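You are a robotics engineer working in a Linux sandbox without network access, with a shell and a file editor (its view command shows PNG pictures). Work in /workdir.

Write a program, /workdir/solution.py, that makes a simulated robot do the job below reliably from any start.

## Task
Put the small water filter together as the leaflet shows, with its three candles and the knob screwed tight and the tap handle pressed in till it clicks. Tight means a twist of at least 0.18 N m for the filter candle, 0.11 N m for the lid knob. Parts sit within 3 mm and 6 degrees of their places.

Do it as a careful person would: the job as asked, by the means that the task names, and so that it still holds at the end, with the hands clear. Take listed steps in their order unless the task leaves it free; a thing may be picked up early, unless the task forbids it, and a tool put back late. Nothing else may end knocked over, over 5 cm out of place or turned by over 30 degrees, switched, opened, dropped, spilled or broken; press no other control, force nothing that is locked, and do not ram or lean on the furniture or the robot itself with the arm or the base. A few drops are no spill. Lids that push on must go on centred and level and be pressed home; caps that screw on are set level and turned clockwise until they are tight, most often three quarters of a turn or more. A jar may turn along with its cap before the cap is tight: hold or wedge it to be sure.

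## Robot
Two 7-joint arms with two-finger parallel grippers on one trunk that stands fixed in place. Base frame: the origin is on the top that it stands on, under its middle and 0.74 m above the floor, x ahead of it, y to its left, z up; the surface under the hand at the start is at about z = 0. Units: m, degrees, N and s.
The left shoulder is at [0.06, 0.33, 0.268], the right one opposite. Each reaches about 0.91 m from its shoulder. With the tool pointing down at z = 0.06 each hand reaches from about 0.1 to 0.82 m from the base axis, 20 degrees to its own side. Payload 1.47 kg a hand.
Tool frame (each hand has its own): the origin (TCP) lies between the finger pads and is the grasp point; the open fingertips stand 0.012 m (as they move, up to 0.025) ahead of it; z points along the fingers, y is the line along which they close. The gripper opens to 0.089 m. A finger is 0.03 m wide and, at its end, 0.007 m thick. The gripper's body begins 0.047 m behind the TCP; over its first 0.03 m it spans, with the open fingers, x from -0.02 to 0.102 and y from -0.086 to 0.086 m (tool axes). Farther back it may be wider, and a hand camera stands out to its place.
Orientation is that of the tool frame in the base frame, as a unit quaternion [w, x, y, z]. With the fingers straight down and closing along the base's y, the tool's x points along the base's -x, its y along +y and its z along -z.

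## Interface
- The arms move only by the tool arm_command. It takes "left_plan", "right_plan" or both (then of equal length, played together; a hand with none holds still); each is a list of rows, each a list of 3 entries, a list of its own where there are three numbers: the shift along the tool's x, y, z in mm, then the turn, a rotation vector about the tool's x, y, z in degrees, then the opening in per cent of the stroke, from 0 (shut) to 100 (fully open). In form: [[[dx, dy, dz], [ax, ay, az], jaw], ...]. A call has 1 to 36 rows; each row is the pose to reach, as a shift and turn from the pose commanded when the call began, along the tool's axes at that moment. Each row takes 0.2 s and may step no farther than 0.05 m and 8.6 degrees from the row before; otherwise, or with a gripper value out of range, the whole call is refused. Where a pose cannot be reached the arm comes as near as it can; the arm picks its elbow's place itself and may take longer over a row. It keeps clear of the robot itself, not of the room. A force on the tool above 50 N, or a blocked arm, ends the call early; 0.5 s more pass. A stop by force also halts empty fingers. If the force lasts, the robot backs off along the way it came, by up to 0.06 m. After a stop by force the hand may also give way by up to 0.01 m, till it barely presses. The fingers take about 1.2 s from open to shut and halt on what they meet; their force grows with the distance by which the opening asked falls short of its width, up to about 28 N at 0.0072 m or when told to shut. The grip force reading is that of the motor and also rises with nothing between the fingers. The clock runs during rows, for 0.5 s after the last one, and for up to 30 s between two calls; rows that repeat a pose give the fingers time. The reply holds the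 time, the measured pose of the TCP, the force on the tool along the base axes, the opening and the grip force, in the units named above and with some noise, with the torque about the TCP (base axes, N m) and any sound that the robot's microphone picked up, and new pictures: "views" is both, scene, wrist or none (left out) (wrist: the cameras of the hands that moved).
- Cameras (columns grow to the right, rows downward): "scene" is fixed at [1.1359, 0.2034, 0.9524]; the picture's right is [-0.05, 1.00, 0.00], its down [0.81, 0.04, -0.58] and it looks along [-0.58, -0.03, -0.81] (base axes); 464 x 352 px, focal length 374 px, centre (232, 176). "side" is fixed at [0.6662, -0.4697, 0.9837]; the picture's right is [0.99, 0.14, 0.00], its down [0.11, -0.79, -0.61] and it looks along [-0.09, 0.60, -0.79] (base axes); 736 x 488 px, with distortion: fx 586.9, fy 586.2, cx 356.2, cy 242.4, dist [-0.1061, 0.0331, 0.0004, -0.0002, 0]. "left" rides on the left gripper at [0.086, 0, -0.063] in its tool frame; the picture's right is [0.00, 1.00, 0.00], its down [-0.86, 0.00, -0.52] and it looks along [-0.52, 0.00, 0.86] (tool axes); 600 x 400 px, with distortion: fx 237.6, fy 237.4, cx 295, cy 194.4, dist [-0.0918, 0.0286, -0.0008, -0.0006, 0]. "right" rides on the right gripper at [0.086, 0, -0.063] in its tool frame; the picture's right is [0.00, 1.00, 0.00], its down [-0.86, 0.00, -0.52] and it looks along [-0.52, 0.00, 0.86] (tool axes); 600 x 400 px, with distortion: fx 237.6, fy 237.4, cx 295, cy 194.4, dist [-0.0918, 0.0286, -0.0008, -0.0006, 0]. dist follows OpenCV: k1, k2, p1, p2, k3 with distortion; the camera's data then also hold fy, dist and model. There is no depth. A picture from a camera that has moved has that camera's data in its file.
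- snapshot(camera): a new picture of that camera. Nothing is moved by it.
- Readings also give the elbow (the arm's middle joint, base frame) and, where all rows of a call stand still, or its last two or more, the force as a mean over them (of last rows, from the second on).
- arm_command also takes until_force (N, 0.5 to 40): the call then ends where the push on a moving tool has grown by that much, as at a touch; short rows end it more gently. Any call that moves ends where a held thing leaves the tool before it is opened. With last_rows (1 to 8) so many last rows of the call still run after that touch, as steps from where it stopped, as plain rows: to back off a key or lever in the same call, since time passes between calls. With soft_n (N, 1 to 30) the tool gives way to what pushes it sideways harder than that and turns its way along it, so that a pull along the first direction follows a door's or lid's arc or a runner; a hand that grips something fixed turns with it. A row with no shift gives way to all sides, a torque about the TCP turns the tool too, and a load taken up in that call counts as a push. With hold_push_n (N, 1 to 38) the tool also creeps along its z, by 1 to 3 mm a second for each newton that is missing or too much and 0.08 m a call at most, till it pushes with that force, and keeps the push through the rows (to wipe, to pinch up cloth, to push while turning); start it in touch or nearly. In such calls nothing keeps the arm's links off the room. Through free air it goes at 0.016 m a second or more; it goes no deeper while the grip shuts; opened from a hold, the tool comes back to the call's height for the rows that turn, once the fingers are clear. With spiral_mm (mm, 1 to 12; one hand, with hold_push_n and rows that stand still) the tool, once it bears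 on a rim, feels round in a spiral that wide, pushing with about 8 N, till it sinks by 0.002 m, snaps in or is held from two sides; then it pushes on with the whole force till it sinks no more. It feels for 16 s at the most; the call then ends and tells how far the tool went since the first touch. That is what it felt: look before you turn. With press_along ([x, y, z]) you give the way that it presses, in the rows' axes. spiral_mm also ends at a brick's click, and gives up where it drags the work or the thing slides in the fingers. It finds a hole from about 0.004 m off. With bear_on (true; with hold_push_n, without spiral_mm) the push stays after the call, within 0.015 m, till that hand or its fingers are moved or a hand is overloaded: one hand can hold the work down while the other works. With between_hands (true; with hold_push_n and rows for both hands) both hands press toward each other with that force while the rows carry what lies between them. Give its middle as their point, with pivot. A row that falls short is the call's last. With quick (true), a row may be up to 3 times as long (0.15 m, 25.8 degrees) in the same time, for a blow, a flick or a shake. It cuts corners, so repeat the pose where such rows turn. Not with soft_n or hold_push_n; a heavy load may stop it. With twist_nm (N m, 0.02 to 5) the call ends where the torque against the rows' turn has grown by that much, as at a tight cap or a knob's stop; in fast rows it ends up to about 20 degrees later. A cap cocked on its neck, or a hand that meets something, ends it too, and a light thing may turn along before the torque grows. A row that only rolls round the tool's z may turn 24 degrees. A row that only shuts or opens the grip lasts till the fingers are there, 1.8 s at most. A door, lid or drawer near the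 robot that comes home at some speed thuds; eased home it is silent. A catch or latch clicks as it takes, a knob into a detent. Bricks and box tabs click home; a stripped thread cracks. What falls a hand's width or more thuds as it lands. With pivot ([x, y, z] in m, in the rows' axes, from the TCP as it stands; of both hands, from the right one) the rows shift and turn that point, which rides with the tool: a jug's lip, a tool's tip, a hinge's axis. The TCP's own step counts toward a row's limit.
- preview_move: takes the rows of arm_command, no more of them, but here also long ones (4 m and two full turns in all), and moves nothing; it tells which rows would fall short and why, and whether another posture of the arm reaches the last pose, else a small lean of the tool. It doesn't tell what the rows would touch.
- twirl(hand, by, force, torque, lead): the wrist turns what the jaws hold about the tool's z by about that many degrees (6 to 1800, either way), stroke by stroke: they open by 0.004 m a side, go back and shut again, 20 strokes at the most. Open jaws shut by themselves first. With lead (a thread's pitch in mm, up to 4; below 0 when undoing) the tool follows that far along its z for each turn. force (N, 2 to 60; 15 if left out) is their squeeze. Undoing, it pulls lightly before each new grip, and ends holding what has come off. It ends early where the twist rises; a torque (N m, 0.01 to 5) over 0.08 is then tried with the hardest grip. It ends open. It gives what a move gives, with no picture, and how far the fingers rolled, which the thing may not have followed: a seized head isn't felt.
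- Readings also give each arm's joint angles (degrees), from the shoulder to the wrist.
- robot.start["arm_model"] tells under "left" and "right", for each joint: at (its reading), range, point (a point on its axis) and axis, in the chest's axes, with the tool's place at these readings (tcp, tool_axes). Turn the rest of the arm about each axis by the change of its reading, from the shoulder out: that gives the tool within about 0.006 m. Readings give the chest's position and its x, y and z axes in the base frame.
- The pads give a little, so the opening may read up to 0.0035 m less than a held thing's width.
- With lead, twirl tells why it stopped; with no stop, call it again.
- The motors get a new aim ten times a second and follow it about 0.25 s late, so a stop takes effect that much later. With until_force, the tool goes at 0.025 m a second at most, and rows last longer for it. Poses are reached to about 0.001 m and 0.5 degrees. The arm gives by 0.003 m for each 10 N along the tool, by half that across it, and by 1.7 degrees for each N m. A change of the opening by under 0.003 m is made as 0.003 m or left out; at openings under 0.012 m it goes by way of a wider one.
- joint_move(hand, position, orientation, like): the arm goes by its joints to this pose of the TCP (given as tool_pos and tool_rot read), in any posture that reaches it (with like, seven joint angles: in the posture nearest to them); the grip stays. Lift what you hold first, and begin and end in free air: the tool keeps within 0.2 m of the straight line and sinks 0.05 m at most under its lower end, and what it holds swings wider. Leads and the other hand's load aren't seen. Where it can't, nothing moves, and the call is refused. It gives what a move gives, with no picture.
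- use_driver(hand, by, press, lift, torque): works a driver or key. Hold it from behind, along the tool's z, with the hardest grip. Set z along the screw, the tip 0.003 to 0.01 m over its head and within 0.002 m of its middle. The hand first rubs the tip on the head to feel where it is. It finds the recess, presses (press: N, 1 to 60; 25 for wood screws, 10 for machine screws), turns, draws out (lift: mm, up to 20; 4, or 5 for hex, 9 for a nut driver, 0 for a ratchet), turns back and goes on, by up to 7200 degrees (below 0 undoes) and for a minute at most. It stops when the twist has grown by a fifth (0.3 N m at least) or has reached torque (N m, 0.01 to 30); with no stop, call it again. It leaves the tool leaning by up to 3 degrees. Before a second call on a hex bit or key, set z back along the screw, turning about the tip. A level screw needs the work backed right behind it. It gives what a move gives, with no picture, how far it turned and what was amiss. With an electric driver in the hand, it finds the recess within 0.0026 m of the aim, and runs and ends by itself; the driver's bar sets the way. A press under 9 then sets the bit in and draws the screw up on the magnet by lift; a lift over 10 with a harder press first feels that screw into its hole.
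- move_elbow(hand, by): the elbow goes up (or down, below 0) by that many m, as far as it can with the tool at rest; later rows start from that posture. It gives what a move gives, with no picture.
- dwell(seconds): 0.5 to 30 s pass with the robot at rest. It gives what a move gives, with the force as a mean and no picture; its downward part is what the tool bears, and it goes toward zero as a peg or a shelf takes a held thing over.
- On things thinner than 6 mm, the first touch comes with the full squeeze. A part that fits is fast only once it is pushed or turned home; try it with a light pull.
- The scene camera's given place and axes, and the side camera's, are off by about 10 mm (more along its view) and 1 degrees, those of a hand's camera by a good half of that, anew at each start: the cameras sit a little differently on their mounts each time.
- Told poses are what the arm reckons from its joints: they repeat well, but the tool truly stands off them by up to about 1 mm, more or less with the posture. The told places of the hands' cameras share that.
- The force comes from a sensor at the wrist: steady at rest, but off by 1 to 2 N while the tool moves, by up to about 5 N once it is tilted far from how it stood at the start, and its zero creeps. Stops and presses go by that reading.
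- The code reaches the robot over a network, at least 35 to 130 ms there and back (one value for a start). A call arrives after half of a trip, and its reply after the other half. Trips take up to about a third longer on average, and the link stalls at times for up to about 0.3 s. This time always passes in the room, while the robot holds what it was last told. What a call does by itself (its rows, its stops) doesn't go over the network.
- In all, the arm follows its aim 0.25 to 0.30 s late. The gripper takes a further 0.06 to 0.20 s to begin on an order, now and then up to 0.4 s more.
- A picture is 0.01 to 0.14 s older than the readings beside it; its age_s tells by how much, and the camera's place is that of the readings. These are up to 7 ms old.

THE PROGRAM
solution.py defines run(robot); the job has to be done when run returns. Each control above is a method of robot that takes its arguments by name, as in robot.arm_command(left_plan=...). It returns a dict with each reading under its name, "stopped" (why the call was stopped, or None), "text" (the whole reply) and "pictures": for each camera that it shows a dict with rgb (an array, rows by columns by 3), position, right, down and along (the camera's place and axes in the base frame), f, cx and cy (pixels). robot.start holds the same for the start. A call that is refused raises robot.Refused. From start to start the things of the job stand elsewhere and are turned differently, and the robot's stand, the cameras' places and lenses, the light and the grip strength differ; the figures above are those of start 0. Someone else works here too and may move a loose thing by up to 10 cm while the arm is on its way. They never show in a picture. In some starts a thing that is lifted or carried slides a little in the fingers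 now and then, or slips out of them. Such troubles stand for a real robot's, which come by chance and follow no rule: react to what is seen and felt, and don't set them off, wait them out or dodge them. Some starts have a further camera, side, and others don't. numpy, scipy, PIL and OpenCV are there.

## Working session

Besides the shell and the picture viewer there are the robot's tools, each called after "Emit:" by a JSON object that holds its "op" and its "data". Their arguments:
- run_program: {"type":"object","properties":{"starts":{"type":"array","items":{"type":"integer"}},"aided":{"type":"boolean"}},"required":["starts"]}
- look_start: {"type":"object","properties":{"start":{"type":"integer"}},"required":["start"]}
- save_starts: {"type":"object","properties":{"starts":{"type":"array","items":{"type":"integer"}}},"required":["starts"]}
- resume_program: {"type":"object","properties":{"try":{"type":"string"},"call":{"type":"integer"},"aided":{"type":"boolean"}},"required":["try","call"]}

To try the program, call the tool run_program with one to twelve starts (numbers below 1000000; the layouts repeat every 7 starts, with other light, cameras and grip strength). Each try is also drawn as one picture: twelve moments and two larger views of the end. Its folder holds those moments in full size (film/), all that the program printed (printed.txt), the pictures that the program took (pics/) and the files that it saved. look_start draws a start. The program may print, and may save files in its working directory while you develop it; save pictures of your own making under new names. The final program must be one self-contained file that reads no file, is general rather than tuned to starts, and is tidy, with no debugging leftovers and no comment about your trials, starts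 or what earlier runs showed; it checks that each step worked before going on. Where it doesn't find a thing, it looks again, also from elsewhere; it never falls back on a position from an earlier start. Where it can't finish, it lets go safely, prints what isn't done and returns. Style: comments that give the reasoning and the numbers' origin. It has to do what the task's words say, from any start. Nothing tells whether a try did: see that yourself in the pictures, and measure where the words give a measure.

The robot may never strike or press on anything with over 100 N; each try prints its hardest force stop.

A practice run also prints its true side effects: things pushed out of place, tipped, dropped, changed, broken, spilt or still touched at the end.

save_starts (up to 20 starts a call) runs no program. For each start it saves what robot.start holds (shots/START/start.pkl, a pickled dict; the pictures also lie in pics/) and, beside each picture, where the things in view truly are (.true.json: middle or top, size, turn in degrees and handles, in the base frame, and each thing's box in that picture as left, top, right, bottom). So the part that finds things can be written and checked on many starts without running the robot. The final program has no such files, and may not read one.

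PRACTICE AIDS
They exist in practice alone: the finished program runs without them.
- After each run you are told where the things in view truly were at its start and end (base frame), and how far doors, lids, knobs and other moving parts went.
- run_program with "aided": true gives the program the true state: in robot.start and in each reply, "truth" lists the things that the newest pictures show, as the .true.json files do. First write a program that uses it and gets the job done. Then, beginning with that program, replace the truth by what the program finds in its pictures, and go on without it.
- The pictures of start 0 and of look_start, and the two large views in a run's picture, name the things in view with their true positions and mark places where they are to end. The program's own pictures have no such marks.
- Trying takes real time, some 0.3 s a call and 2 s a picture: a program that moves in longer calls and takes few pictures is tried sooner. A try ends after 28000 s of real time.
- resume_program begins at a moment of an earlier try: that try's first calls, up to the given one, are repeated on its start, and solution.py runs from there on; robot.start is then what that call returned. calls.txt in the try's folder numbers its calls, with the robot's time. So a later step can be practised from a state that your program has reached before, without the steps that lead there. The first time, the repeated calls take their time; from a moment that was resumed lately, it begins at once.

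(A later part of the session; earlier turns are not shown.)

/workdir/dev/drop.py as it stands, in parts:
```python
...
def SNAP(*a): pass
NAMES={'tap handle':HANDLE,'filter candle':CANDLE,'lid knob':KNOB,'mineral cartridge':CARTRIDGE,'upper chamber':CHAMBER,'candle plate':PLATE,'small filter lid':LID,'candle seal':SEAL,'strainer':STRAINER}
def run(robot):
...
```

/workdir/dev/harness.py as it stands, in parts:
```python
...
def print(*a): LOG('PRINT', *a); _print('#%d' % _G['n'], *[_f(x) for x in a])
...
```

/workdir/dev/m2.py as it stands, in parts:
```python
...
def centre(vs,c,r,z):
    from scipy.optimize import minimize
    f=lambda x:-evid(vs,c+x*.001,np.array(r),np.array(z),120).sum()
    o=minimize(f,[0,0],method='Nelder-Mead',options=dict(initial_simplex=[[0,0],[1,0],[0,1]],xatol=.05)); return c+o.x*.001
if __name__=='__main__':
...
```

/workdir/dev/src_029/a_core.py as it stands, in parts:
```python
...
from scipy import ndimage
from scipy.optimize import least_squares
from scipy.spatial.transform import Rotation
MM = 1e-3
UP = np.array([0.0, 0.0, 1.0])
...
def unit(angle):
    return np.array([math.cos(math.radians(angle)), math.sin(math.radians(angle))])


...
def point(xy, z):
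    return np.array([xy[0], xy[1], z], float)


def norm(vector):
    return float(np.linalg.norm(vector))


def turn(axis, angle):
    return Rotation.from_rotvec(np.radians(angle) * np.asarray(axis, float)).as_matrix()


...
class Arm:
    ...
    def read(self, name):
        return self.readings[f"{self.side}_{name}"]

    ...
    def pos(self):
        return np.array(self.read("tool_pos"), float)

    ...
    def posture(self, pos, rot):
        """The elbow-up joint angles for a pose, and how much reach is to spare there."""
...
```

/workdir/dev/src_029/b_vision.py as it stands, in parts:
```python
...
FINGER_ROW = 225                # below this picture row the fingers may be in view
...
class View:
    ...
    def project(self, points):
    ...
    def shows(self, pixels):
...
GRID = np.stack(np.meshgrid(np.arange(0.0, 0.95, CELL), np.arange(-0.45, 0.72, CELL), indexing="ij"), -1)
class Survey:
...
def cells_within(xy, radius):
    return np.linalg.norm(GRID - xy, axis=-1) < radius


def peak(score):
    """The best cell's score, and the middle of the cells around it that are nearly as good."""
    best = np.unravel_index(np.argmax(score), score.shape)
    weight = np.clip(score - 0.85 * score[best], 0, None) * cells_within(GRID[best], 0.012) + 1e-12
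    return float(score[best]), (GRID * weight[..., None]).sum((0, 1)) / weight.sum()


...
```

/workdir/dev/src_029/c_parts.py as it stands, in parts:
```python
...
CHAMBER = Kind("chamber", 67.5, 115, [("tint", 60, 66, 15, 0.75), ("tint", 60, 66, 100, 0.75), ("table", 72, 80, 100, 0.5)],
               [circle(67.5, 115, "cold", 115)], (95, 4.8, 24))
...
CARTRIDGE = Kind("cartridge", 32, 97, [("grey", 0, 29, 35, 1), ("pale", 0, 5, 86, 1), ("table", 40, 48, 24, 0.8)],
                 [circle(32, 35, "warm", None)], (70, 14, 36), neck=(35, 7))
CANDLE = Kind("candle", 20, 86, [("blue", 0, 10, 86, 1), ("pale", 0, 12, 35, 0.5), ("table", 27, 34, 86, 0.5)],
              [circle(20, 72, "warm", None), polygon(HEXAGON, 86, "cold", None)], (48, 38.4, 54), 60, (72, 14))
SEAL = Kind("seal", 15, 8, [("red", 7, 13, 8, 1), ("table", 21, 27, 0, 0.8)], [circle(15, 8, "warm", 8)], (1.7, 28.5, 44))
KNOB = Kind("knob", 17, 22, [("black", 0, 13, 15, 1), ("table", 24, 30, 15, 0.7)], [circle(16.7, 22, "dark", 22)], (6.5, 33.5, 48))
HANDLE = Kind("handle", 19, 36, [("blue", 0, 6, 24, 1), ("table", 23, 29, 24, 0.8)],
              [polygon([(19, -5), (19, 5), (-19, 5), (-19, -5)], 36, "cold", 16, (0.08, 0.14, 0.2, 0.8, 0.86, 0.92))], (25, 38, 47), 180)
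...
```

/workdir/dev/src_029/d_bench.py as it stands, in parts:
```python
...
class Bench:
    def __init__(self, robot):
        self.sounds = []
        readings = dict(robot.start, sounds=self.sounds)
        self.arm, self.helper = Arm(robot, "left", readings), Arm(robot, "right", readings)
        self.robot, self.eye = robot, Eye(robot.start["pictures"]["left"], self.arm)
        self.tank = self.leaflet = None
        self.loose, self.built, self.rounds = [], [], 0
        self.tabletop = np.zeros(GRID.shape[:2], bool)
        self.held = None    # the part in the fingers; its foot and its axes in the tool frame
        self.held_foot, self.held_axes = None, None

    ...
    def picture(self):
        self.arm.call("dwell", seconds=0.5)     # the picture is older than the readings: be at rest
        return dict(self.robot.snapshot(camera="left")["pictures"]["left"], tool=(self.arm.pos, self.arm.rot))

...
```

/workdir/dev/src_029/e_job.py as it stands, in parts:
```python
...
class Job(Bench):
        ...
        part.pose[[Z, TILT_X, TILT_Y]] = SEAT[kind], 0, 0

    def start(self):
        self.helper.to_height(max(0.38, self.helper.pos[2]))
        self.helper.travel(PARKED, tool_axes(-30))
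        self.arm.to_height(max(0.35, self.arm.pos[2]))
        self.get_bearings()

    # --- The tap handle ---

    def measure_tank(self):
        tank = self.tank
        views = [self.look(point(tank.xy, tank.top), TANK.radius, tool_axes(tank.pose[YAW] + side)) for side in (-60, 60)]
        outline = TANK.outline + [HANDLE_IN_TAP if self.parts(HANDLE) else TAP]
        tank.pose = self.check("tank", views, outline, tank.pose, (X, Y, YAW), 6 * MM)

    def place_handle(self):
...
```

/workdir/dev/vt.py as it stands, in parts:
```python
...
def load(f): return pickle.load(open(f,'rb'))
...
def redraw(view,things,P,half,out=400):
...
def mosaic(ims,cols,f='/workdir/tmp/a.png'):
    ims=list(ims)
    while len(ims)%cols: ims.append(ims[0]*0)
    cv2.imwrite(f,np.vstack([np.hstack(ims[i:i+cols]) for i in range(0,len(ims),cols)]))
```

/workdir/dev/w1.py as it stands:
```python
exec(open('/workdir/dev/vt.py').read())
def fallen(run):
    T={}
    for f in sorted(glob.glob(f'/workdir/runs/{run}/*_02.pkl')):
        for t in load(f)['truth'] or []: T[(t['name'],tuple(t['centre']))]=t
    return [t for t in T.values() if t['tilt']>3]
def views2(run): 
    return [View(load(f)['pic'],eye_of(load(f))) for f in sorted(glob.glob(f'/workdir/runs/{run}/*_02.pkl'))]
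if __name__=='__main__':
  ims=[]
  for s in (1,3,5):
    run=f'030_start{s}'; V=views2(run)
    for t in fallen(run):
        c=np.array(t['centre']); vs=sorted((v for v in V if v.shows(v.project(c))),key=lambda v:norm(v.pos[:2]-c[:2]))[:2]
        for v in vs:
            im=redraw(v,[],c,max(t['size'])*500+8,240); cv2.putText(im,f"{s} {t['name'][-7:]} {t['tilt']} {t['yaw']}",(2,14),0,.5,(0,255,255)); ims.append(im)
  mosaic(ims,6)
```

View /workdir/tmp/a.png

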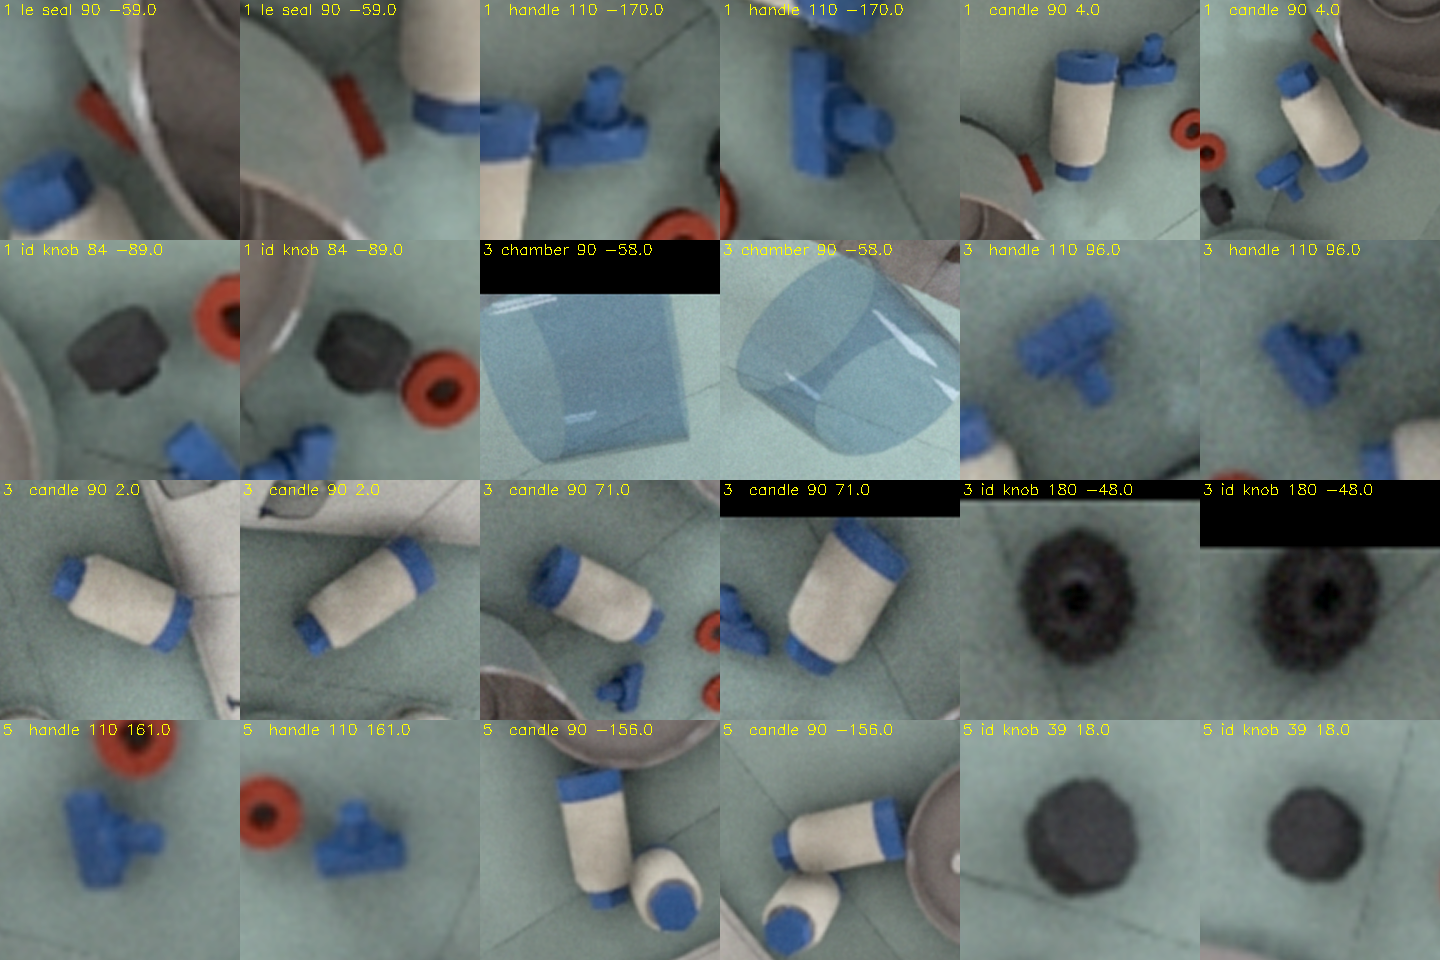

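```bash
cd /workdir
cat > src/c2_fallen.py <<'E'


# ---------------------------------------------------------------------------------------------
# Parts that have fallen over. They may lie anyhow, so their whole silhouettes are matched.
# ---------------------------------------------------------------------------------------------

def drum(radius, low, high, layer, angles=range(0, 360, 30)):
    return np.array([point(radius * unit(angle), z) for angle in angles for z in (low, high)]) * MM, layer


class Shape:
    """pieces: convex solids and their colours. middle: the height of its bulk. rests: the tilts at
    which it can lie still. marks: as in Survey.score, but true however it lies.

    holds: where to take it (across and along its axis, and its width there).
    slant: from what tilt it still drops back onto its foot, with a wide margin."""

    def __init__(self, pieces, middle, rests, marks, holds, slant):
        self.middle, self.rests, self.marks, self.slant = middle * MM, rests, marks, slant
        self.pieces = [(points - self.middle * UP, layer) for points, layer in pieces]
        self.points = np.vstack([points for points, _ in self.pieces])
        self.radius = np.linalg.norm(self.points, axis=1).max()
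        self.holds = [(np.array([0, y, z - middle]) * MM, width * MM) for y, z, width in holds]

    def height(self, axes):
        """Of its middle, when it touches the table."""
        return -(self.points @ axes[2]).min()


BAR = np.array([(x, y, z) for x in (-5, 5) for y in (-19, 19) for z in (20, 36)]) * MM, "blue"
SHAPES = {
    CHAMBER: Shape([drum(67.5, 0, 115, "tint", (a, a + 30)) for a in range(0, 360, 30)], 57.5, (90,),
                   [("tint", 0, 66, 67, 0.6), ("table", 90, 105, 67, 0.5)], [(-64.5, 110, 7), (64.5, 110, 7)], 4),
    CARTRIDGE: Shape([drum(32, 0, 35, "grey"), drum(7, 35, 97, "grey")], 17.5, (90, 112),
                     [("grey", 0, 18, 32, 1), ("table", 45, 60, 32, 0.6)], [(0, 75, 14)], 10),
    CANDLE: Shape([drum(20, 0, 14, "blue"), drum(20, 14, 72, "pale"), drum(13, 72, 86, "blue")], 43, (90,),
                  [("pale", 0, 14, 25, 1), ("blue", 30, 42, 25, 0.2)], [(0, 55, 39), (0, 35, 39), (0, 83, 26)], 4),
    SEAL: Shape([drum(15, 0, 8, "red")], 4, (90,), [("red", 0, 12, 12, 0.6)], [(0, 4, 29)], 35),
    KNOB: Shape([drum(8.5, 0, 7, "black"), drum(17, 7, 22, "black")], 14, (39, 86, 180),
                [("black", 0, 10, 15, 1), ("table", 24, 30, 15, 0.6)], [(0, 14.5, 33)], 10),
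    HANDLE: Shape([drum(5.5, 0, 16, "blue"), drum(10.5, 16, 20, "blue"), BAR], 24, (110, 180),
                  [("blue", 0, 9, 12, 1), ("table", 26, 32, 12, 0.6)], [(0, 28, 38)], 5)}


class Lying:
    """A part whose axis is tilted toward a heading."""

    def __init__(self, kind, middle, heading, tilt):
        self.kind, self.shape = kind, SHAPES[kind]
        self.middle, self.heading, self.tilt = np.array(middle, float), heading, tilt
        self.xy, self.axes = self.middle[:2], turn(UP, heading) @ turn([0, 1, 0], tilt)
        self.top = self.middle[2] + (self.shape.points @ self.axes[2]).max()


def likeness(views, part):
    """How well the part's silhouettes and the patches of its colours cover each other, from 0 to 1."""
    pieces = [(part.middle + points @ part.axes.T, layer) for points, layer in part.shape.pieces]
    layers = sorted({layer for _, layer in pieces})
    scores = []
    for view in views:
        pieces.sort(key=lambda piece: -norm(piece[0].mean(0) - view.pos))
        pixels = view.project(np.vstack([points for points, _ in pieces]))
        low = np.clip(pixels.min(0) - 5, 0, None).astype(int)
        high = np.minimum(pixels.max(0) + 6, (view.picture["rgb"].shape[1], FINGER_ROW)).astype(int)
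        if (high - low).min() < 8:
            return 0.0
        window = np.s_[low[1]:high[1], low[0]:high[0]]
        paint, first = np.zeros((high - low)[::-1], np.uint8), 0
        for points, layer in pieces:
            hull = cv2.convexHull(np.round((pixels[first:first + len(points)] - low) * 16).astype(np.int32))
            cv2.fillConvexPoly(paint, hull, 1 + layers.index(layer), cv2.LINE_8, 4)
            first += len(points)
        around = cv2.dilate(paint, np.ones((9, 9), np.uint8)) * (paint == 0)
        hit, spill = (sum(view.layers[layer][window][area == 1 + n].sum() for n, layer in enumerate(layers))
                      for area in (paint, around))
        scores.append(hit / (np.count_nonzero(paint) + spill + 1))
    return float(np.mean(scores))


def climb(score, start, steps, tries):
    simplex = start + np.vstack([np.zeros(len(steps)), np.diag(steps)])
    best = minimize(lambda x: -score(x), start, method="Nelder-Mead", options=dict(initial_simplex=simplex, maxfev=tries))
    return -best.fun, best.x


def find_lie(views, kind, xy):
    """How a part near xy lies or stands: the likeness, and the part."""
    shape, found = SHAPES[kind], []
    for tilt in (0, *shape.rests):
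        z = shape.height(turn([0, 1, 0], tilt))

        def score(x):
            return likeness(views, Lying(kind, point(x, z), x[2], tilt))

        seeds = sorted(([*xy, heading] for heading in range(0, 360, 30)), key=score)
        found += [(*climb(score, np.array(seed), (5 * MM, 5 * MM, 20), 60), z, tilt) for seed in seeds[-3:]]
    # It may also lie on something, or lean on it.
    _, (x, y, heading), z, tilt = max(found, key=lambda entry: entry[0])
    value, pose = climb(lambda x: likeness(views, Lying(kind, x[:3], *x[3:])) - 0.001 * abs(x[4] - tilt) - 2 * abs(x[2] - z),
                        np.array([x, y, z, heading, tilt]), (2 * MM, 2 * MM, 4 * MM, 8, 8), 200)
    LOG("lie", kind.name, {t: round(max(e[0] for e in found if e[3] == t), 2) for t in (0, *shape.rests)}, round(value, 2), pose[:3] * 1000, pose[3:])
    return value, Lying(kind, pose[:3], *pose[3:])


def find_stray(survey, kind, others, allowed):
    """The likeliest place for a part that may have fallen."""
    shape = SHAPES[kind]
    score, found = survey.score(shape.marks) * allowed, [(0.0, None)]
    for other in others:
        score[cells_within(other.xy, 0.8 * min(other.kind.radius, 0.02))] = 0
    for _ in range(3):
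        value, xy = peak(score)
        if value < 0.2:
            break
        score[cells_within(xy, max(0.025, kind.radius))] = 0
        views = sorted((view for view in survey.views if view.shows(view.project(point(xy, kind.radius)))),
                       key=lambda view: norm(view.pos[:2] - xy))[:4]
        LOG("stray", kind.name, round(value, 2), xy * 1000, len(views))
        if len(views) > 1:
            found.append(find_lie(views, kind, xy))
    return max(found, key=lambda entry: entry[0])
E
sed -i 's/^from scipy.optimize import least_squares$/from scipy.optimize import least_squares, minimize/' src/a_core.py
cat > dev/w2.py <<'E'
__name__='x'
exec(open('/workdir/dev/w1.py').read()); exec(open('/workdir/src/c2_fallen.py').read())
def LOG(*a): print('   ',*a)
K={k.name:k for k in SHAPES}; N={'tap handle':HANDLE,'filter candle':CANDLE,'lid knob':KNOB,'mineral cartridge':CARTRIDGE,'upper chamber':CHAMBER,'candle seal':SEAL}
def show(v,part,half=None,out=240):
    half=half or part.shape.radius*900+8
    im=redraw(v,[],part.middle,half,out); u=v.project(part.middle); s=out/(2*half)
    for pts,_ in part.shape.pieces:
        h=cv2.convexHull((((v.project(part.middle+pts@part.axes.T)-u)*s+out/2)*16).astype(np.int32)); cv2.polylines(im,[h],True,(0,255,255),1,cv2.LINE_AA,4)
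    return im
if len(sys.argv)>1 and sys.argv[1]=='go':
  ims=[]
  for s in (1,3,4,5):
    run=f'030_start{s}'; V=views2(run); S=Survey(V); st=load(f'/workdir/runs/{run}/state01.pk')
    top=np.unpackbits(st['tabletop'])[:GRID[...,0].size].reshape(GRID.shape[:2])>0
    top=ndimage.binary_closing(top,iterations=6)
    T=[(N[t['name']],t) for t in fallen(run)] or [(k,None) for k in (CARTRIDGE,CANDLE,SEAL,KNOB,HANDLE)]
    for k,t in T:
        print(s,k.name,t and (t['centre'],t['tilt'],t['yaw'])); t0=time.time()
        allowed=top&(cells_within(np.array(t['centre'][:2]),.06) if t and k in(CANDLE,SEAL) else True)
        v,p=find_stray(S,k,[],allowed); print('   time',round(time.time()-t0,1))
        if p:
            for w in sorted((w for w in V if w.shows(w.project(p.middle))),key=lambda w:norm(w.pos[:2]-p.xy))[:2]:
                im=show(w,p); cv2.putText(im,f'{s} {k.name} {v:.2f} {p.tilt:.0f}',(2,14),0,.5,(0,255,255)); ims.append(im)
  mosaic(ims,8)
E
python3 dev/w2.py go
```

```text
1 seal ([0.467, 0.095, 0.014], 90, -59.0)
    stray seal 0.52 [467.1   93.73] 4
    lie seal {0: np.float64(0.21), 90: np.float64(0.4)} 0.41 [466.99  95.15  14.91] [209.2   89.86]
   time 0.9
1 handle ([0.538, 0.181, 0.011], 110, -170.0)
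    stray handle 0.99 [538.62 176.9 ] 4
    lie handle {0: np.float64(0.49), 110: np.float64(0.76), 180: np.float64(0.64)} 0.78 [539.08 175.89   5.88] [280.69 115.65]
    stray handle 0.74 [801.62 427.17] 2
    lie handle {0: np.float64(0.35), 110: np.float64(0.34), 180: np.float64(0.33)} 0.36 [788.34 426.13  29.93] [193.24  -3.57]
    stray handle 0.57 [489.97 179.23] 4
    lie handle {0: np.float64(0.59), 110: np.float64(0.4), 180: np.float64(0.48)} 0.6 [492.15 178.23  24.99] [92.26 -5.55]
   time 3.0
1 candle ([0.494, 0.14, 0.02], 90, 4.0)
    stray candle 0.92 [499.58 147.32] 4
    lie candle {0: np.float64(0.52), 90: np.float64(0.86)} 0.87 [494.51 140.49  17.5 ] [273.34  89.95]
    stray candle 0.4 [474.   148.96] 4
    lie candle {0: np.float64(0.5), 90: np.float64(0.83)} 0.85 [494.47 140.83  16.9 ] [273.59  90.29]
    stray candle 0.29 [510.44 170.78] 4
    lie candle {0: np.float64(0.52), 90: np.float64(0.86)} 0.87 [494.69 140.67  18.5 ] [272.68  89.62]
   time 3.2
1 knob ([0.593, 0.173, 0.016], 84, -89.0)
    stray knob 0.98 [594.02 172.62] 4
    lie knob {0: np.float64(0.61), 39: np.float64(0.66), 86: np.float64(0.73), 180: np.float64(0.61)} 0.74 [595.46 173.26  15.62] [ 9.26 85.61]
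    stray knob 0.49 [511.44  12.87] 4
    lie knob {0: np.float64(0.38), 39: np.float64(0.38), 86: np.float64(0.41), 180: np.float64(0.36)} 0.51 [499.95  15.77  43.89] [79.45 86.53]
    stray knob 0.47 [65.43 65.06] 2
    lie knob {0: np.float64(0.31), 39: np.float64(0.39), 86: np.float64(0.34), 180: np.float64(0.31)} 0.41 [68.86 33.22 15.69] [206.37  44.94]
   time 3.6
3 chamber ([0.471, -0.144, 0.067], 90, -58.0)
    stray chamber 1.0 [ 421.72 -170.43] 4
    lie chamber {0: np.float64(0.73), 90: np.float64(0.93)} 0.93 [ 470.84 -143.8    67.36] [212.52  90.13]
    stray chamber 1.0 [ 443.67 -101.26] 4
    lie chamber {0: np.float64(0.73), 90: np.float64(0.93)} 0.93 [ 470.84 -143.84   67.39] [32.33 90.1 ]
    stray chamber 1.0 [ 493.04 -155.78] 4
    lie chamber {0: np.float64(0.73), 90: np.float64(0.85)} 0.86 [ 478.6  -143.61   67.45] [126.58 103.61]
   time 4.8
3 handle ([0.561, 0.109, 0.011], 110, 96.0)
    stray handle 0.97 [565.61 109.11] 4
    lie handle {0: np.float64(0.48), 110: np.float64(0.68), 180: np.float64(0.58)} 0.69 [565.77 109.75   8.17] [  3.15 115.68]
    stray handle 0.83 [512.7 405.9] 4
    lie handle {0: np.float64(0.44), 110: np.float64(0.31), 180: np.float64(0.47)} 0.47 [514.79 403.18  12.05] [254.26 181.58]
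    stray handle 0.55 [727.59 365.34] 4
    lie handle {0: np.float64(0.29), 110: np.float64(0.24), 180: np.float64(0.25)} 0.29 [726.34 365.39  26.4 ] [80.45  2.07]
   time 3.2
3 candle ([0.511, 0.441, 0.019], 90, 2.0)
    stray candle 0.89 [511.18 442.98] 4
    lie candle {0: np.float64(0.43), 90: np.float64(0.83)} 0.83 [510.71 439.85  19.55] [272.75  92.67]
    stray candle 0.28 [487.18 459.54] 4
    lie candle {0: np.float64(0.4), 90: np.float64(0.53)} 0.54 [457.33 477.12  20.  ] [205.06  89.86]
    stray candle 0.23 [490.79 426.91] 4
    lie candle {0: np.float64(0.43), 90: np.float64(0.83)} 0.83 [510.7  439.85  19.47] [272.44  92.37]
   time 2.5
3 candle ([0.526, 0.175, 0.02], 90, 71.0)
    stray candle 0.78 [526.44 176.02] 4
    lie candle {0: np.float64(0.47), 90: np.float64(0.8)} 0.8 [525.56 175.06  19.73] [340.88  90.26]
    stray candle 0.28 [534.06 149.8 ] 4
    lie candle {0: np.float64(0.47), 90: np.float64(0.8)} 0.81 [525.54 174.96  19.03] [340.95  89.67]
    stray candle 0.24 [504.65 162.87] 4
    lie candle {0: np.float64(0.47), 90: np.float64(0.8)} 0.8 [525.72 175.03  19.5 ] [-19.68  89.82]
   time 2.3
3 knob ([0.452, 0.31, 0.011], 180, -48.0)
    stray knob 0.99 [451.76 309.66] 4
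    lie knob {0: np.float64(0.82), 39: np.float64(0.8), 86: np.float64(0.76), 180: np.float64(0.88)} 0.88 [452.21 310.22   6.45] [284.64 179.98]
    stray knob 0.45 [539.67  26.67] 4
    lie knob {0: np.float64(0.43), 39: np.float64(0.45), 86: np.float64(0.47), 180: np.float64(0.4)} 0.48 [537.38  36.14  22.31] [314.41  85.72]
    stray knob 0.4 [164.38 -11.59] 4
    lie knob {0: np.float64(0.27), 39: np.float64(0.32), 86: np.float64(0.3), 180: np.float64(0.27)} 0.33 [164.45  -8.91  15.94] [217.85  46.26]
   time 2.8
4 cartridge None
    stray cartridge 0.99 [524.96 410.95] 4
    lie cartridge {0: np.float64(0.76), 90: np.float64(0.87), 112: np.float64(0.8)} 0.88 [523.55 410.51  32.  ] [148.48  89.95]
    stray cartridge 0.96 [118.62 302.68] 3
    lie cartridge {0: np.float64(0.74), 90: np.float64(0.77), 112: np.float64(0.76)} 0.77 [ 92.89 301.35  31.64] [136.43  90.  ]
    stray cartridge 0.94 [242.49  23.69] 4
    lie cartridge {0: np.float64(0.76), 90: np.float64(0.69), 112: np.float64(0.75)} 0.76 [205.11  33.34  17.64] [376.58   0.  ]
   time 2.9
4 candle None
    stray candle 0.99 [591.76 399.1 ] 4
    lie candle {0: np.float64(0.45), 90: np.float64(0.79)} 0.79 [589.18 399.83  19.33] [204.89  89.64]
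    stray candle 0.57 [569.69 271.7 ] 4
    lie candle {0: np.float64(0.47), 90: np.float64(0.61)} 0.62 [571.25 283.49  20.62] [107.14  93.17]
    stray candle 0.47 [479.24 252.38] 4
    lie candle {0: np.float64(0.79), 90: np.float64(0.38)} 0.79 [485.08 245.1   43.02] [262.39  -0.21]
   time 2.7
4 seal None
    stray seal 1.0 [571.28 113.61] 4
    lie seal {0: np.float64(0.81), 90: np.float64(0.56)} 0.81 [575.59 116.76   4.02] [273.26   0.  ]
    stray seal 1.0 [639.5  -11.77] 4
    lie seal {0: np.float64(0.81), 90: np.float64(0.56)} 0.82 [645.71  -9.36   3.7 ] [288.95   0.84]
    stray seal 0.69 [760.67 363.18] 4
    lie seal {0: np.float64(0.26), 90: np.float64(0.53)} 0.54 [759.26 363.55  13.82] [154.61  93.12]
   time 1.8
4 knob None
    stray knob 0.98 [626.12 171.39] 4
    lie knob {0: np.float64(0.56), 39: np.float64(0.6), 86: np.float64(0.68), 180: np.float64(0.58)} 0.69 [625.91 172.96  14.23] [150.31  88.16]
    stray knob 0.48 [522.59   9.47] 4
    lie knob {0: np.float64(0.39), 39: np.float64(0.4), 86: np.float64(0.44), 180: np.float64(0.35)} 0.45 [522.04  18.94  23.79] [317.42  87.56]
    stray knob 0.48 [131.97 -29.39] 4
    lie knob {0: np.float64(0.32), 39: np.float64(0.37), 86: np.float64(0.35), 180: np.float64(0.31)} 0.38 [135.09 -33.13  15.89] [207.91  46.68]
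   time 3.5
4 handle None
    stray handle 0.97 [554.95 240.1 ] 4
    lie handle {0: np.float64(0.59), 110: np.float64(0.47), 180: np.float64(0.67)} 0.68 [554.22 240.44  12.79] [249.2  172.73]
    stray handle 0.57 [625.09 417.57] 4
    lie handle {0: np.float64(0.59), 110: np.float64(0.36), 180: np.float64(0.48)} 0.59 [623.22 414.35  24.  ] [26.55 -0.27]
    stray handle 0.57 [725.39 368.17] 4
    lie handle {0: np.float64(0.3), 110: np.float64(0.24), 180: np.float64(0.26)} 0.3 [726.38 369.15  24.02] [68.22  0.05]
   time 4.7
5 handle ([0.568, 0.135, 0.011], 110, 161.0)
    stray handle 0.99 [570.1  139.69] 4
    lie handle {0: np.float64(0.49), 110: np.float64(0.74), 180: np.float64(0.61)} 0.74 [569.68 140.24   8.59] [ 72.82 110.43]
    stray handle 0.47 [590.12 441.8 ] 4
    lie handle {0: np.float64(0.33), 110: np.float64(0.32), 180: np.float64(0.34)} 0.35 [596.6  435.63  12.29] [248.76 181.82]
    stray handle 0.44 [628.94 373.66] 4
    lie handle {0: np.float64(0.69), 110: np.float64(0.45), 180: np.float64(0.64)} 0.7 [620.73 368.54  23.93] [291.25  -0.06]
   time 4.7
5 candle ([0.606, 0.402, 0.02], 90, -156.0)
    stray candle 0.99 [604.62 400.2 ] 4
    lie candle {0: np.float64(0.42), 90: np.float64(0.78)} 0.79 [606.23 401.79  19.03] [113.3   89.37]
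    stray candle 0.55 [564.11 410.79] 4
    lie candle {0: np.float64(0.74), 90: np.float64(0.75)} 0.76 [606.42 401.45  18.92] [295.84  89.49]
    stray candle 0.39 [605.52 342.64] 4
    lie candle {0: np.float64(0.41), 90: np.float64(0.63)} 0.63 [628.92 330.46  19.95] [283.99  89.98]
   time 2.0
5 knob ([0.639, 0.063, 0.014], 39, 18.0)
    stray knob 0.83 [637.89  66.35] 4
    lie knob {0: np.float64(0.47), 39: np.float64(0.53), 86: np.float64(0.53), 180: np.float64(0.49)} 0.55 [640.26  63.67  13.23] [ 5.68 84.46]
    stray knob 0.49 [64.68 69.44] 2
    lie knob {0: np.float64(0.29), 39: np.float64(0.4), 86: np.float64(0.37), 180: np.float64(0.3)} 0.41 [68.85 38.99 16.48] [204.64  45.88]
    stray knob 0.47 [71.05 39.03] 2
    lie knob {0: np.float64(0.34), 39: np.float64(0.4), 86: np.float64(0.37), 180: np.float64(0.34)} 0.41 [71.58 35.52 16.2 ] [210.88  45.48]
   time 2.0
```

View /workdir/tmp/a.png

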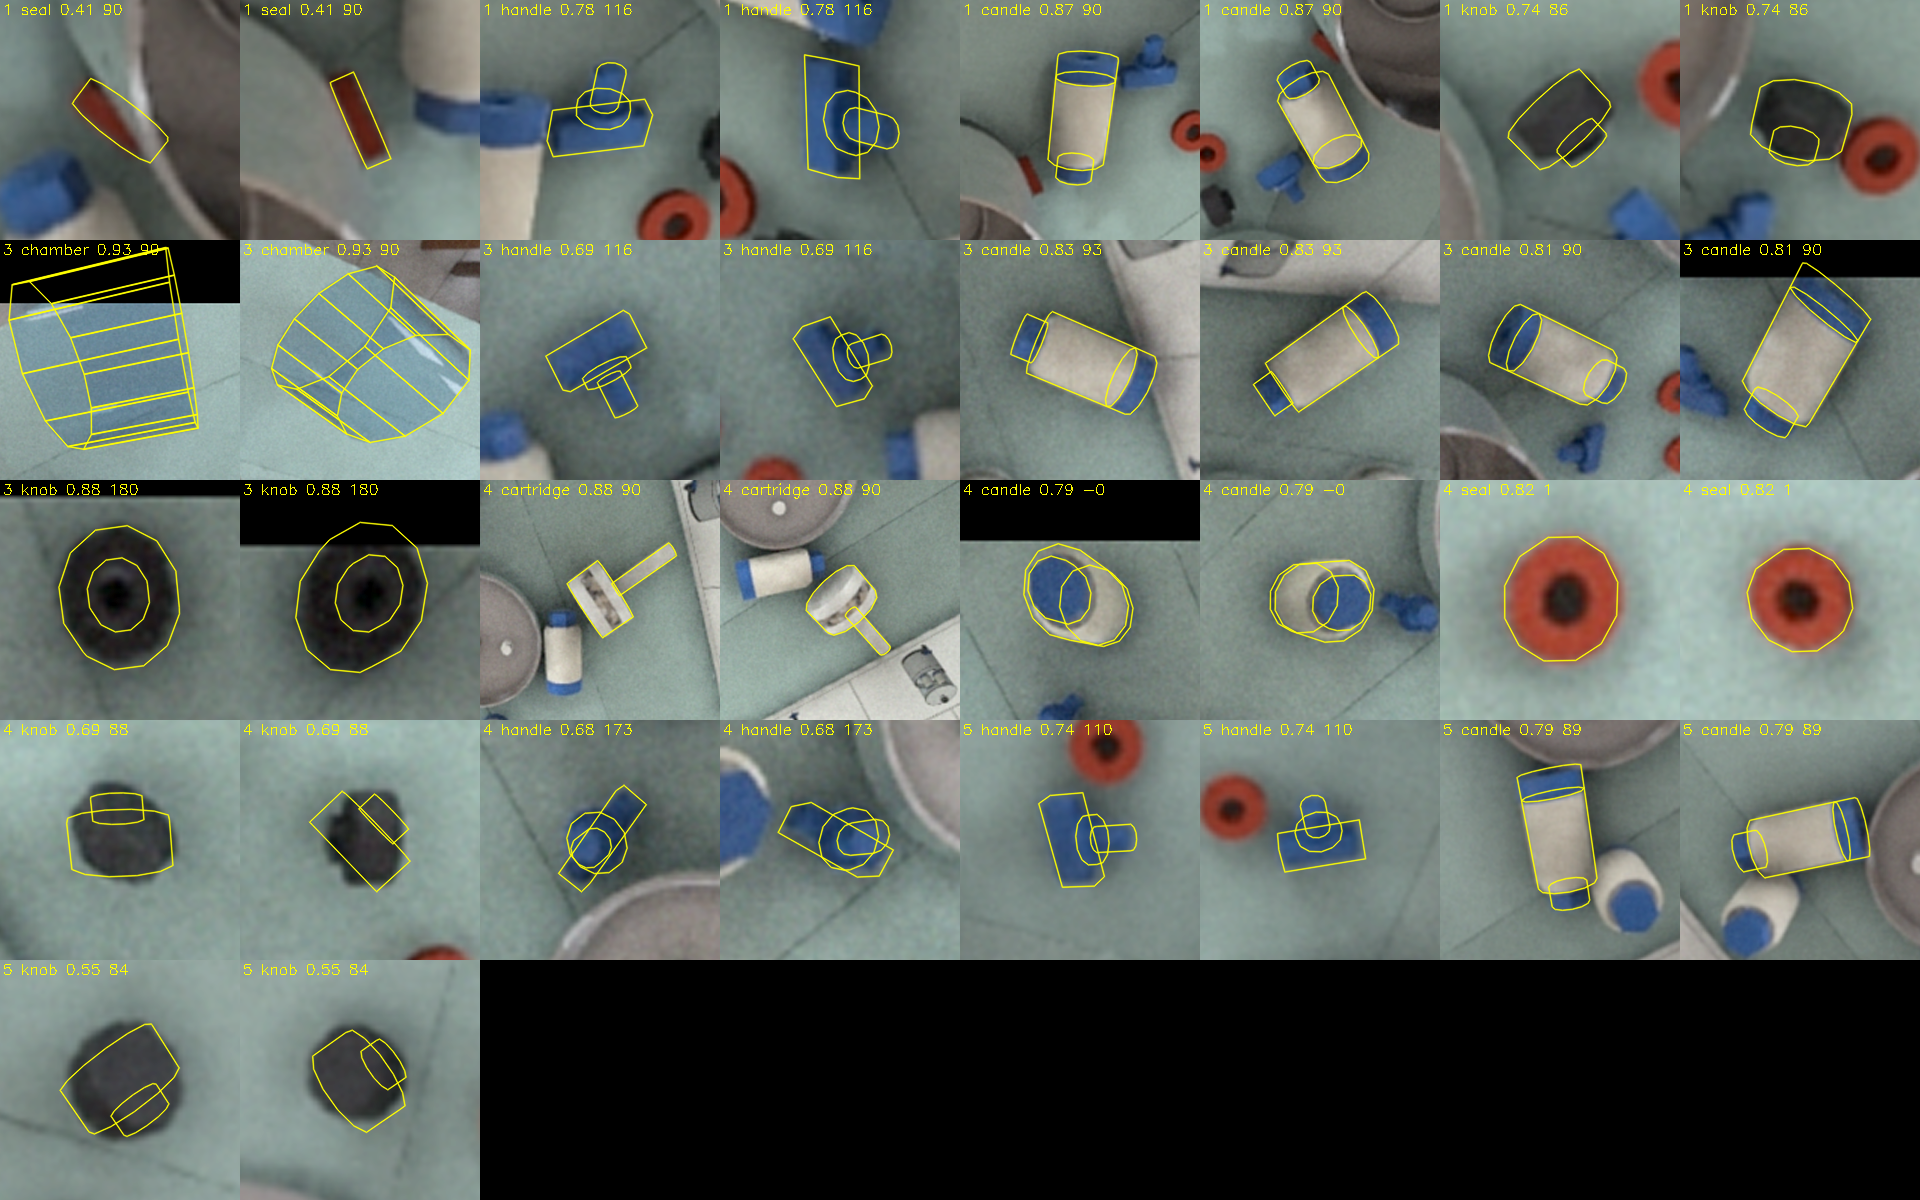

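```bash
cd /workdir; grep -h -E "seated|seal pushed|seal touched" runs/028_start{1,6,7}/log.txt | cut -c1-100 | awk 'NR<200' | grep -E "seated|touched" ; grep -h "seal pushed" runs/028_start6/log.txt | head -14; n=$(grep -n "above\|limit\|50" runs/028_start6/moves.txt | grep -i "force on\|exceed" | head -1 | cut -d: -f1); grep -n "PRINT" runs/028_start6/log.txt | cut -c1-200; cat dev/kin.py | head -30
```

```text
#170 t247 seated [0.82 0.26] -2.252
#210 t297 seated [0.29 0.63] -1.25
#245 t340 seal touched [ 0.4 -0.4 17.9]
#289 t397 seal touched [ 0.1 -0.3 15.7]
#335 t451 seal touched [-0.4 -0.4 15.5]
#686 t949 seated [ 0.19 -0.87] -0.6091
#716 t987 seated [ 0.82 -0.62] -0.1541
#743 t1020 seated [-0.11 -0.35] -1.651
#202 t274 seated [-0.19 -0.82] -2.429
#246 t327 seated [ 0.18 -0.83] -1.467
#279 t365 seal touched [ 0.3 -0.1 17.9]
#327 t425 seal touched [ 0.4 -0.9 16.2]
#371 t474 seal touched [ 0.8  0.1 15.8]
#364 t509 seated [0.01 0.4 ] -0.8958
#408 t563 seated [ 1.1 -0.1] -0.4824
#443 t604 seal touched [ 0.2  0.2 17.4]
#487 t656 seal touched [-0.1 -0.4 15.5]
#532 t711 seal touched [ 0.4  0.  15.3]
#866 t1191 seated [ 0.42 -0.42] 0.04995
#896 t1227 seated [ 0.25 -0.2 ] -0.7087
#926 t1264 seated [-0.11  0.45] 0.2304
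#280 t366 seal pushed [ 0.2  0.  17.7] [ 0.9 -1.1  6.1]
#281 t367 seal pushed [ 0.4 -0.2 17.2] [-0.3  0.4 13.8]
#282 t368 seal pushed [ 0.6 -0.4 16.9] [-2.3  0.8 21. ]
#283 t368 seal pushed [ 0.5 -0.3 16.8] [-1.   1.1 20.9]
#284 t369 seal pushed [-0.3  0.3 11.3] [ 0.8 -0.5 14.8]
#285 t370 seal pushed [-0.7  0.8  6. ] [ 1.3 -1.7 15.3]
#286 t371 seal pushed [-1.5  1.   0.4] [ 1.9 -0.9 16.6]
#328 t426 seal pushed [ 0.3 -0.7 16.1] [-0.4  0.4  8.9]
#329 t427 seal pushed [ 0.  -0.7 14.1] [ 1.1 -0.5 10. ]
#330 t428 seal pushed [ 0.  -0.4 10. ] [ 0.8 -1.  12.2]
#331 t429 seal pushed [-0.4  0.6  5.2] [ 1.  -1.6 12.1]
#332 t430 seal pushed [-0.77  0.69  0.81] [ 1.3 -1.1 15. ]
#372 t475 seal pushed [ 0.3  0.3 15.9] [0.5 0.2 6.6]
#373 t476 seal pushed [ 0.5  0.4 14.1] [-0.2  0.5 11.1]
127:#533 t712 PRINT candle 2: stopped in row 23 (left hand): the force on the tool passed its limit at 50 N (the readings are from after the stop)
179:#753 t1003 PRINT the chamber: the chamber is not seen where it should be
181:#792 t1060 PRINT the chamber: the chamber is not seen where it should be
183:#831 t1118 PRINT the chamber: the chamber is not seen where it should be
185:#870 t1174 PRINT the chamber: the chamber is not seen where it should be
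186:#870 t1174 PRINT Not done: the chamber, the strainer, the lid, the knob
import numpy as np,pickle
from scipy.spatial.transform import Rotation as Rot
M=pickle.load(open('/workdir/shots/0/start.pkl','rb'))['arm_model']
def fk(h,q):
    m=M[h]; R=np.eye(3); t=np.zeros(3); pts=[];ax=[]
    for a,p,q0,qi in zip(m['axis'],m['point'],m['at'],q):
        a=np.array(a); p=np.array(p); pts.append(R@p+t+[0,0,.268]); ax.append(R@a)
        S=Rot.from_rotvec(a*np.radians(qi-q0)).as_matrix(); t=t+R@(p-S@p); R=R@S
    return R@m['tcp']+t+[0,0,.268],R@np.array(m['tool_axes']).T,np.array(pts),np.array(ax)
if __name__=='__main__':
    np.set_printoptions(precision=3,suppress=True)
    for h in M:
        p,R,P,A=fk(h,[0,0,0,90,0,90,0]); print(h,p,'\n',R,'\n',P,'\n',A)
    import re
    for l in open('/workdir/runs/004_start0/printed.txt'):
        w=l.split(); q=eval(re.search(r'J (\[.*?\])',l).group(1)); p,R,P,A=fk(w[1],q); print(w[0],q,p,P[3])
```

```bash
cd /workdir; grep -E "^#(52[6-9]|53[0-4]) " runs/028_start6/moves.txt | cut -c1-220; echo; grep -E "stroke" runs/028_start{1,6,7}/log.txt | grep -v None | cut -c1-200; grep -B3 -A4 "tight " runs/028_start1/log.txt | head -30 | cut -c1-150
```

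```text
#526 t700.8 arm_command l  [334.6  38.4 244.8] o37.2 g0.1 F[0.3, -0.4, 0.7] M[0.06, 0.05, 0.0] j7 124.7  
#527 t701.6 arm_command l {'until_force': 4} [335.8  37.9 246.4] o37.2 g0.1 F[0.4, -0.6, 0.5] M[0.07, 0.06, 0.01] j7 124.4  
#528 t703.0 arm_command l  [335.7  37.8 246.2] o23.9 g27.6 F[0.0, -0.9, 0.6] M[0.07, 0.04, -0.02] j7 124.8  
#529 t703.9 arm_command l  [335.7  37.8 246.2] o23.9 g27.4 F[0.1, 0.3, 10.3] M[0.25, 0.26, -0.01] j7 124.8  
#530 t704.9 arm_command l  [335.6  37.9 246.1] o23.9 g27.7 F[-0.5, -0.3, 19.0] M[0.22, 0.07, 0.01] j7 124.7  
#531 t710.5 arm_command l {'twist_nm': 0.08} [335.4  38.8 245.3] o23.9 g28.0 F[-0.2, 0.7, 0.7] M[0.08, 0.21, 0.02] j7 71.7 stopped in row 23 (left hand): the force on the tool passed its limit at 50 N (the readings are f
#532 t711.3 arm_command l  [335.5  38.7 245.3] o23.9 g27.7 F[0.1, 1.0, 0.8] M[0.15, 0.13, 0.01] j7 71.7  
#533 t712.4 arm_command l  [335.4  38.  245.6] o37.2 g0.1 F[0.1, -0.5, 0.6] M[0.08, 0.03, 0.0] j7 71.7  
#534 t713.5 dwell l  [335.4  38.1 245.5] o37.2 g0.0 F[0.3, -0.6, 0.7] M[0.09, 0.05, -0.01] j7 71.7  

runs/028_start1/log.txt:#412 t563 stroke stopped in row 24 (left hand): the torque grew by the amount asked [426.6  85.2 245.2] [-0.4  0.3  1.2] [-0.02  0.02  0.05]
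runs/028_start1/log.txt:#495 t690 stroke stopped in row 27 (left hand): the torque grew by the amount asked [365.4  77.9 245. ] [-0.7  0.5  1. ] [-0.1   0.14 -0.07]
runs/028_start1/log.txt:#575 t812 stroke stopped in row 25 (left hand): the torque grew by the amount asked [397.4  25.8 245.6] [0.3 1.4 0.8] [-0.2   0.08 -0.04]
runs/028_start1/log.txt:#806 t1116 stroke stopped in row 18 (left hand): the torque grew by the amount asked [397.1  61.2 320.5] [0.6 0.2 1.1] [ 0.01  0.2  -0.01]
runs/028_start6/log.txt:#449 t587 stroke stopped in row 24 (left hand): the torque grew by the amount asked [395.3  51.2 245. ] [-0.5  0.   1.8] [ 0.05 -0.05 -0.02]
runs/028_start6/log.txt:#576 t771 stroke stopped in row 4 (left hand): the torque grew by the amount asked [336.2  39.2 246. ] [ 0.1 -0.1  1.3] [ 0.03  0.06 -0.03]
runs/028_start6/log.txt:#659 t894 stroke stopped in row 24 (left hand): the torque grew by the amount asked [374.4  -9.  245.4] [0.3 0.8 2.5] [ 0.12  0.12 -0.09]
runs/028_start7/log.txt:#606 t828 stroke stopped in row 22 (left hand): the torque grew by the amount asked [453.9 114.3 245.3] [-0.1 -0.3 -0.5] [ 0.15 -0.07  0.02]
runs/028_start7/log.txt:#689 t954 stroke stopped in row 24 (left hand): the torque grew by the amount asked [392.4 123.7 246.1] [-0.9 -0.5  0.5] [0.23 0.06 0.  ]
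runs/028_start7/log.txt:#771 t1075 stroke stopped in row 24 (left hand): the torque grew by the amount asked [414.2  65.  245.3] [-0.7 -0.6 -0.1] [ 0.15 -0.05  0.02]
runs/028_start7/log.txt:#990 t1362 stroke stopped in row 18 (left hand): the torque grew by the amount asked [421.  101.2 319.4] [-0.5 -1.  -0.2] [ 0.21  0.03 -0.01]
#416 t567 tighten 54.67 [-1.   0.8 22.9] [0.06 0.36 0.15]
#417 t568 tighten 53.13 [-1.3  0.9 22.6] [0.02 0.33 0.23]
#418 t568 tighten 51.19 [-1.5  0.7 22.6] [0.02 0.32 0.37]
#420 t571 tight 1083
#423 t575 top 0.3249
#424 t576 ===== 8 candle 2
#429 t584 check plate 0.9 [-0.07  0.2   0.  ] [37.3  0.   0. ]
#429 t584 check stud 1 [-0.21  0.1   0.  ] [0. 0. 0.]
--
#495 t690 stroke stopped in row 27 (left hand): the torque grew by the amount asked [365.4  77.9 245. ] [-0.7  0.5  1. ] [-0.1   0.14 -0.07]
#499 t694 tighten 7.441 [-2.5  0.1 24.1] [0.09 0.19 0.21]
#500 t695 tighten 5.949 [-2.9  0.5 24.1] [-0.12  0.11  0.32]
#502 t698 tight 1086
#505 t702 top 0.5249
#506 t702 ===== 9 candle 3
#511 t707 check plate 0.74 [-0.9 -1.7  0. ] [32.6  0.   0. ]
#511 t707 check stud 1 [ 0.   -0.33  0.  ] [0. 0. 0.]
--
#579 t816 tighten 5.032 [-1.9  1.  24.7] [0.11 0.26 0.18]
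#580 t816 tighten 3.425 [-2.5  1.  24.7] [0.1  0.2  0.28]
#581 t817 tighten 1.361 [-2.6  1.4 24.3] [-0.08  0.18  0.42]
#583 t820 tight 1086
#586 t824 top 0.3249
#587 t825 ===== 10 the plate's turn
#590 t827 check tap handle 1 [-0.57 -0.74  0.  ] [66.5  0.   0. ]
#597 t837 check candle 1 [ 1.  -4.3  0. ] [15.1  0.   0. ]
--
#818 t1126 tighten 30.84 [ 0.  -0.3 24.1] [0.02 0.37 0.2 ]
#819 t1127 tighten 28.7 [-0.2 -0.3 23.5] [-0.01  0.34  0.2 ]
#820 t1128 tighten 26.7 [-0.4 -0.4 23.9] [-0.02  0.26  0.36]
```

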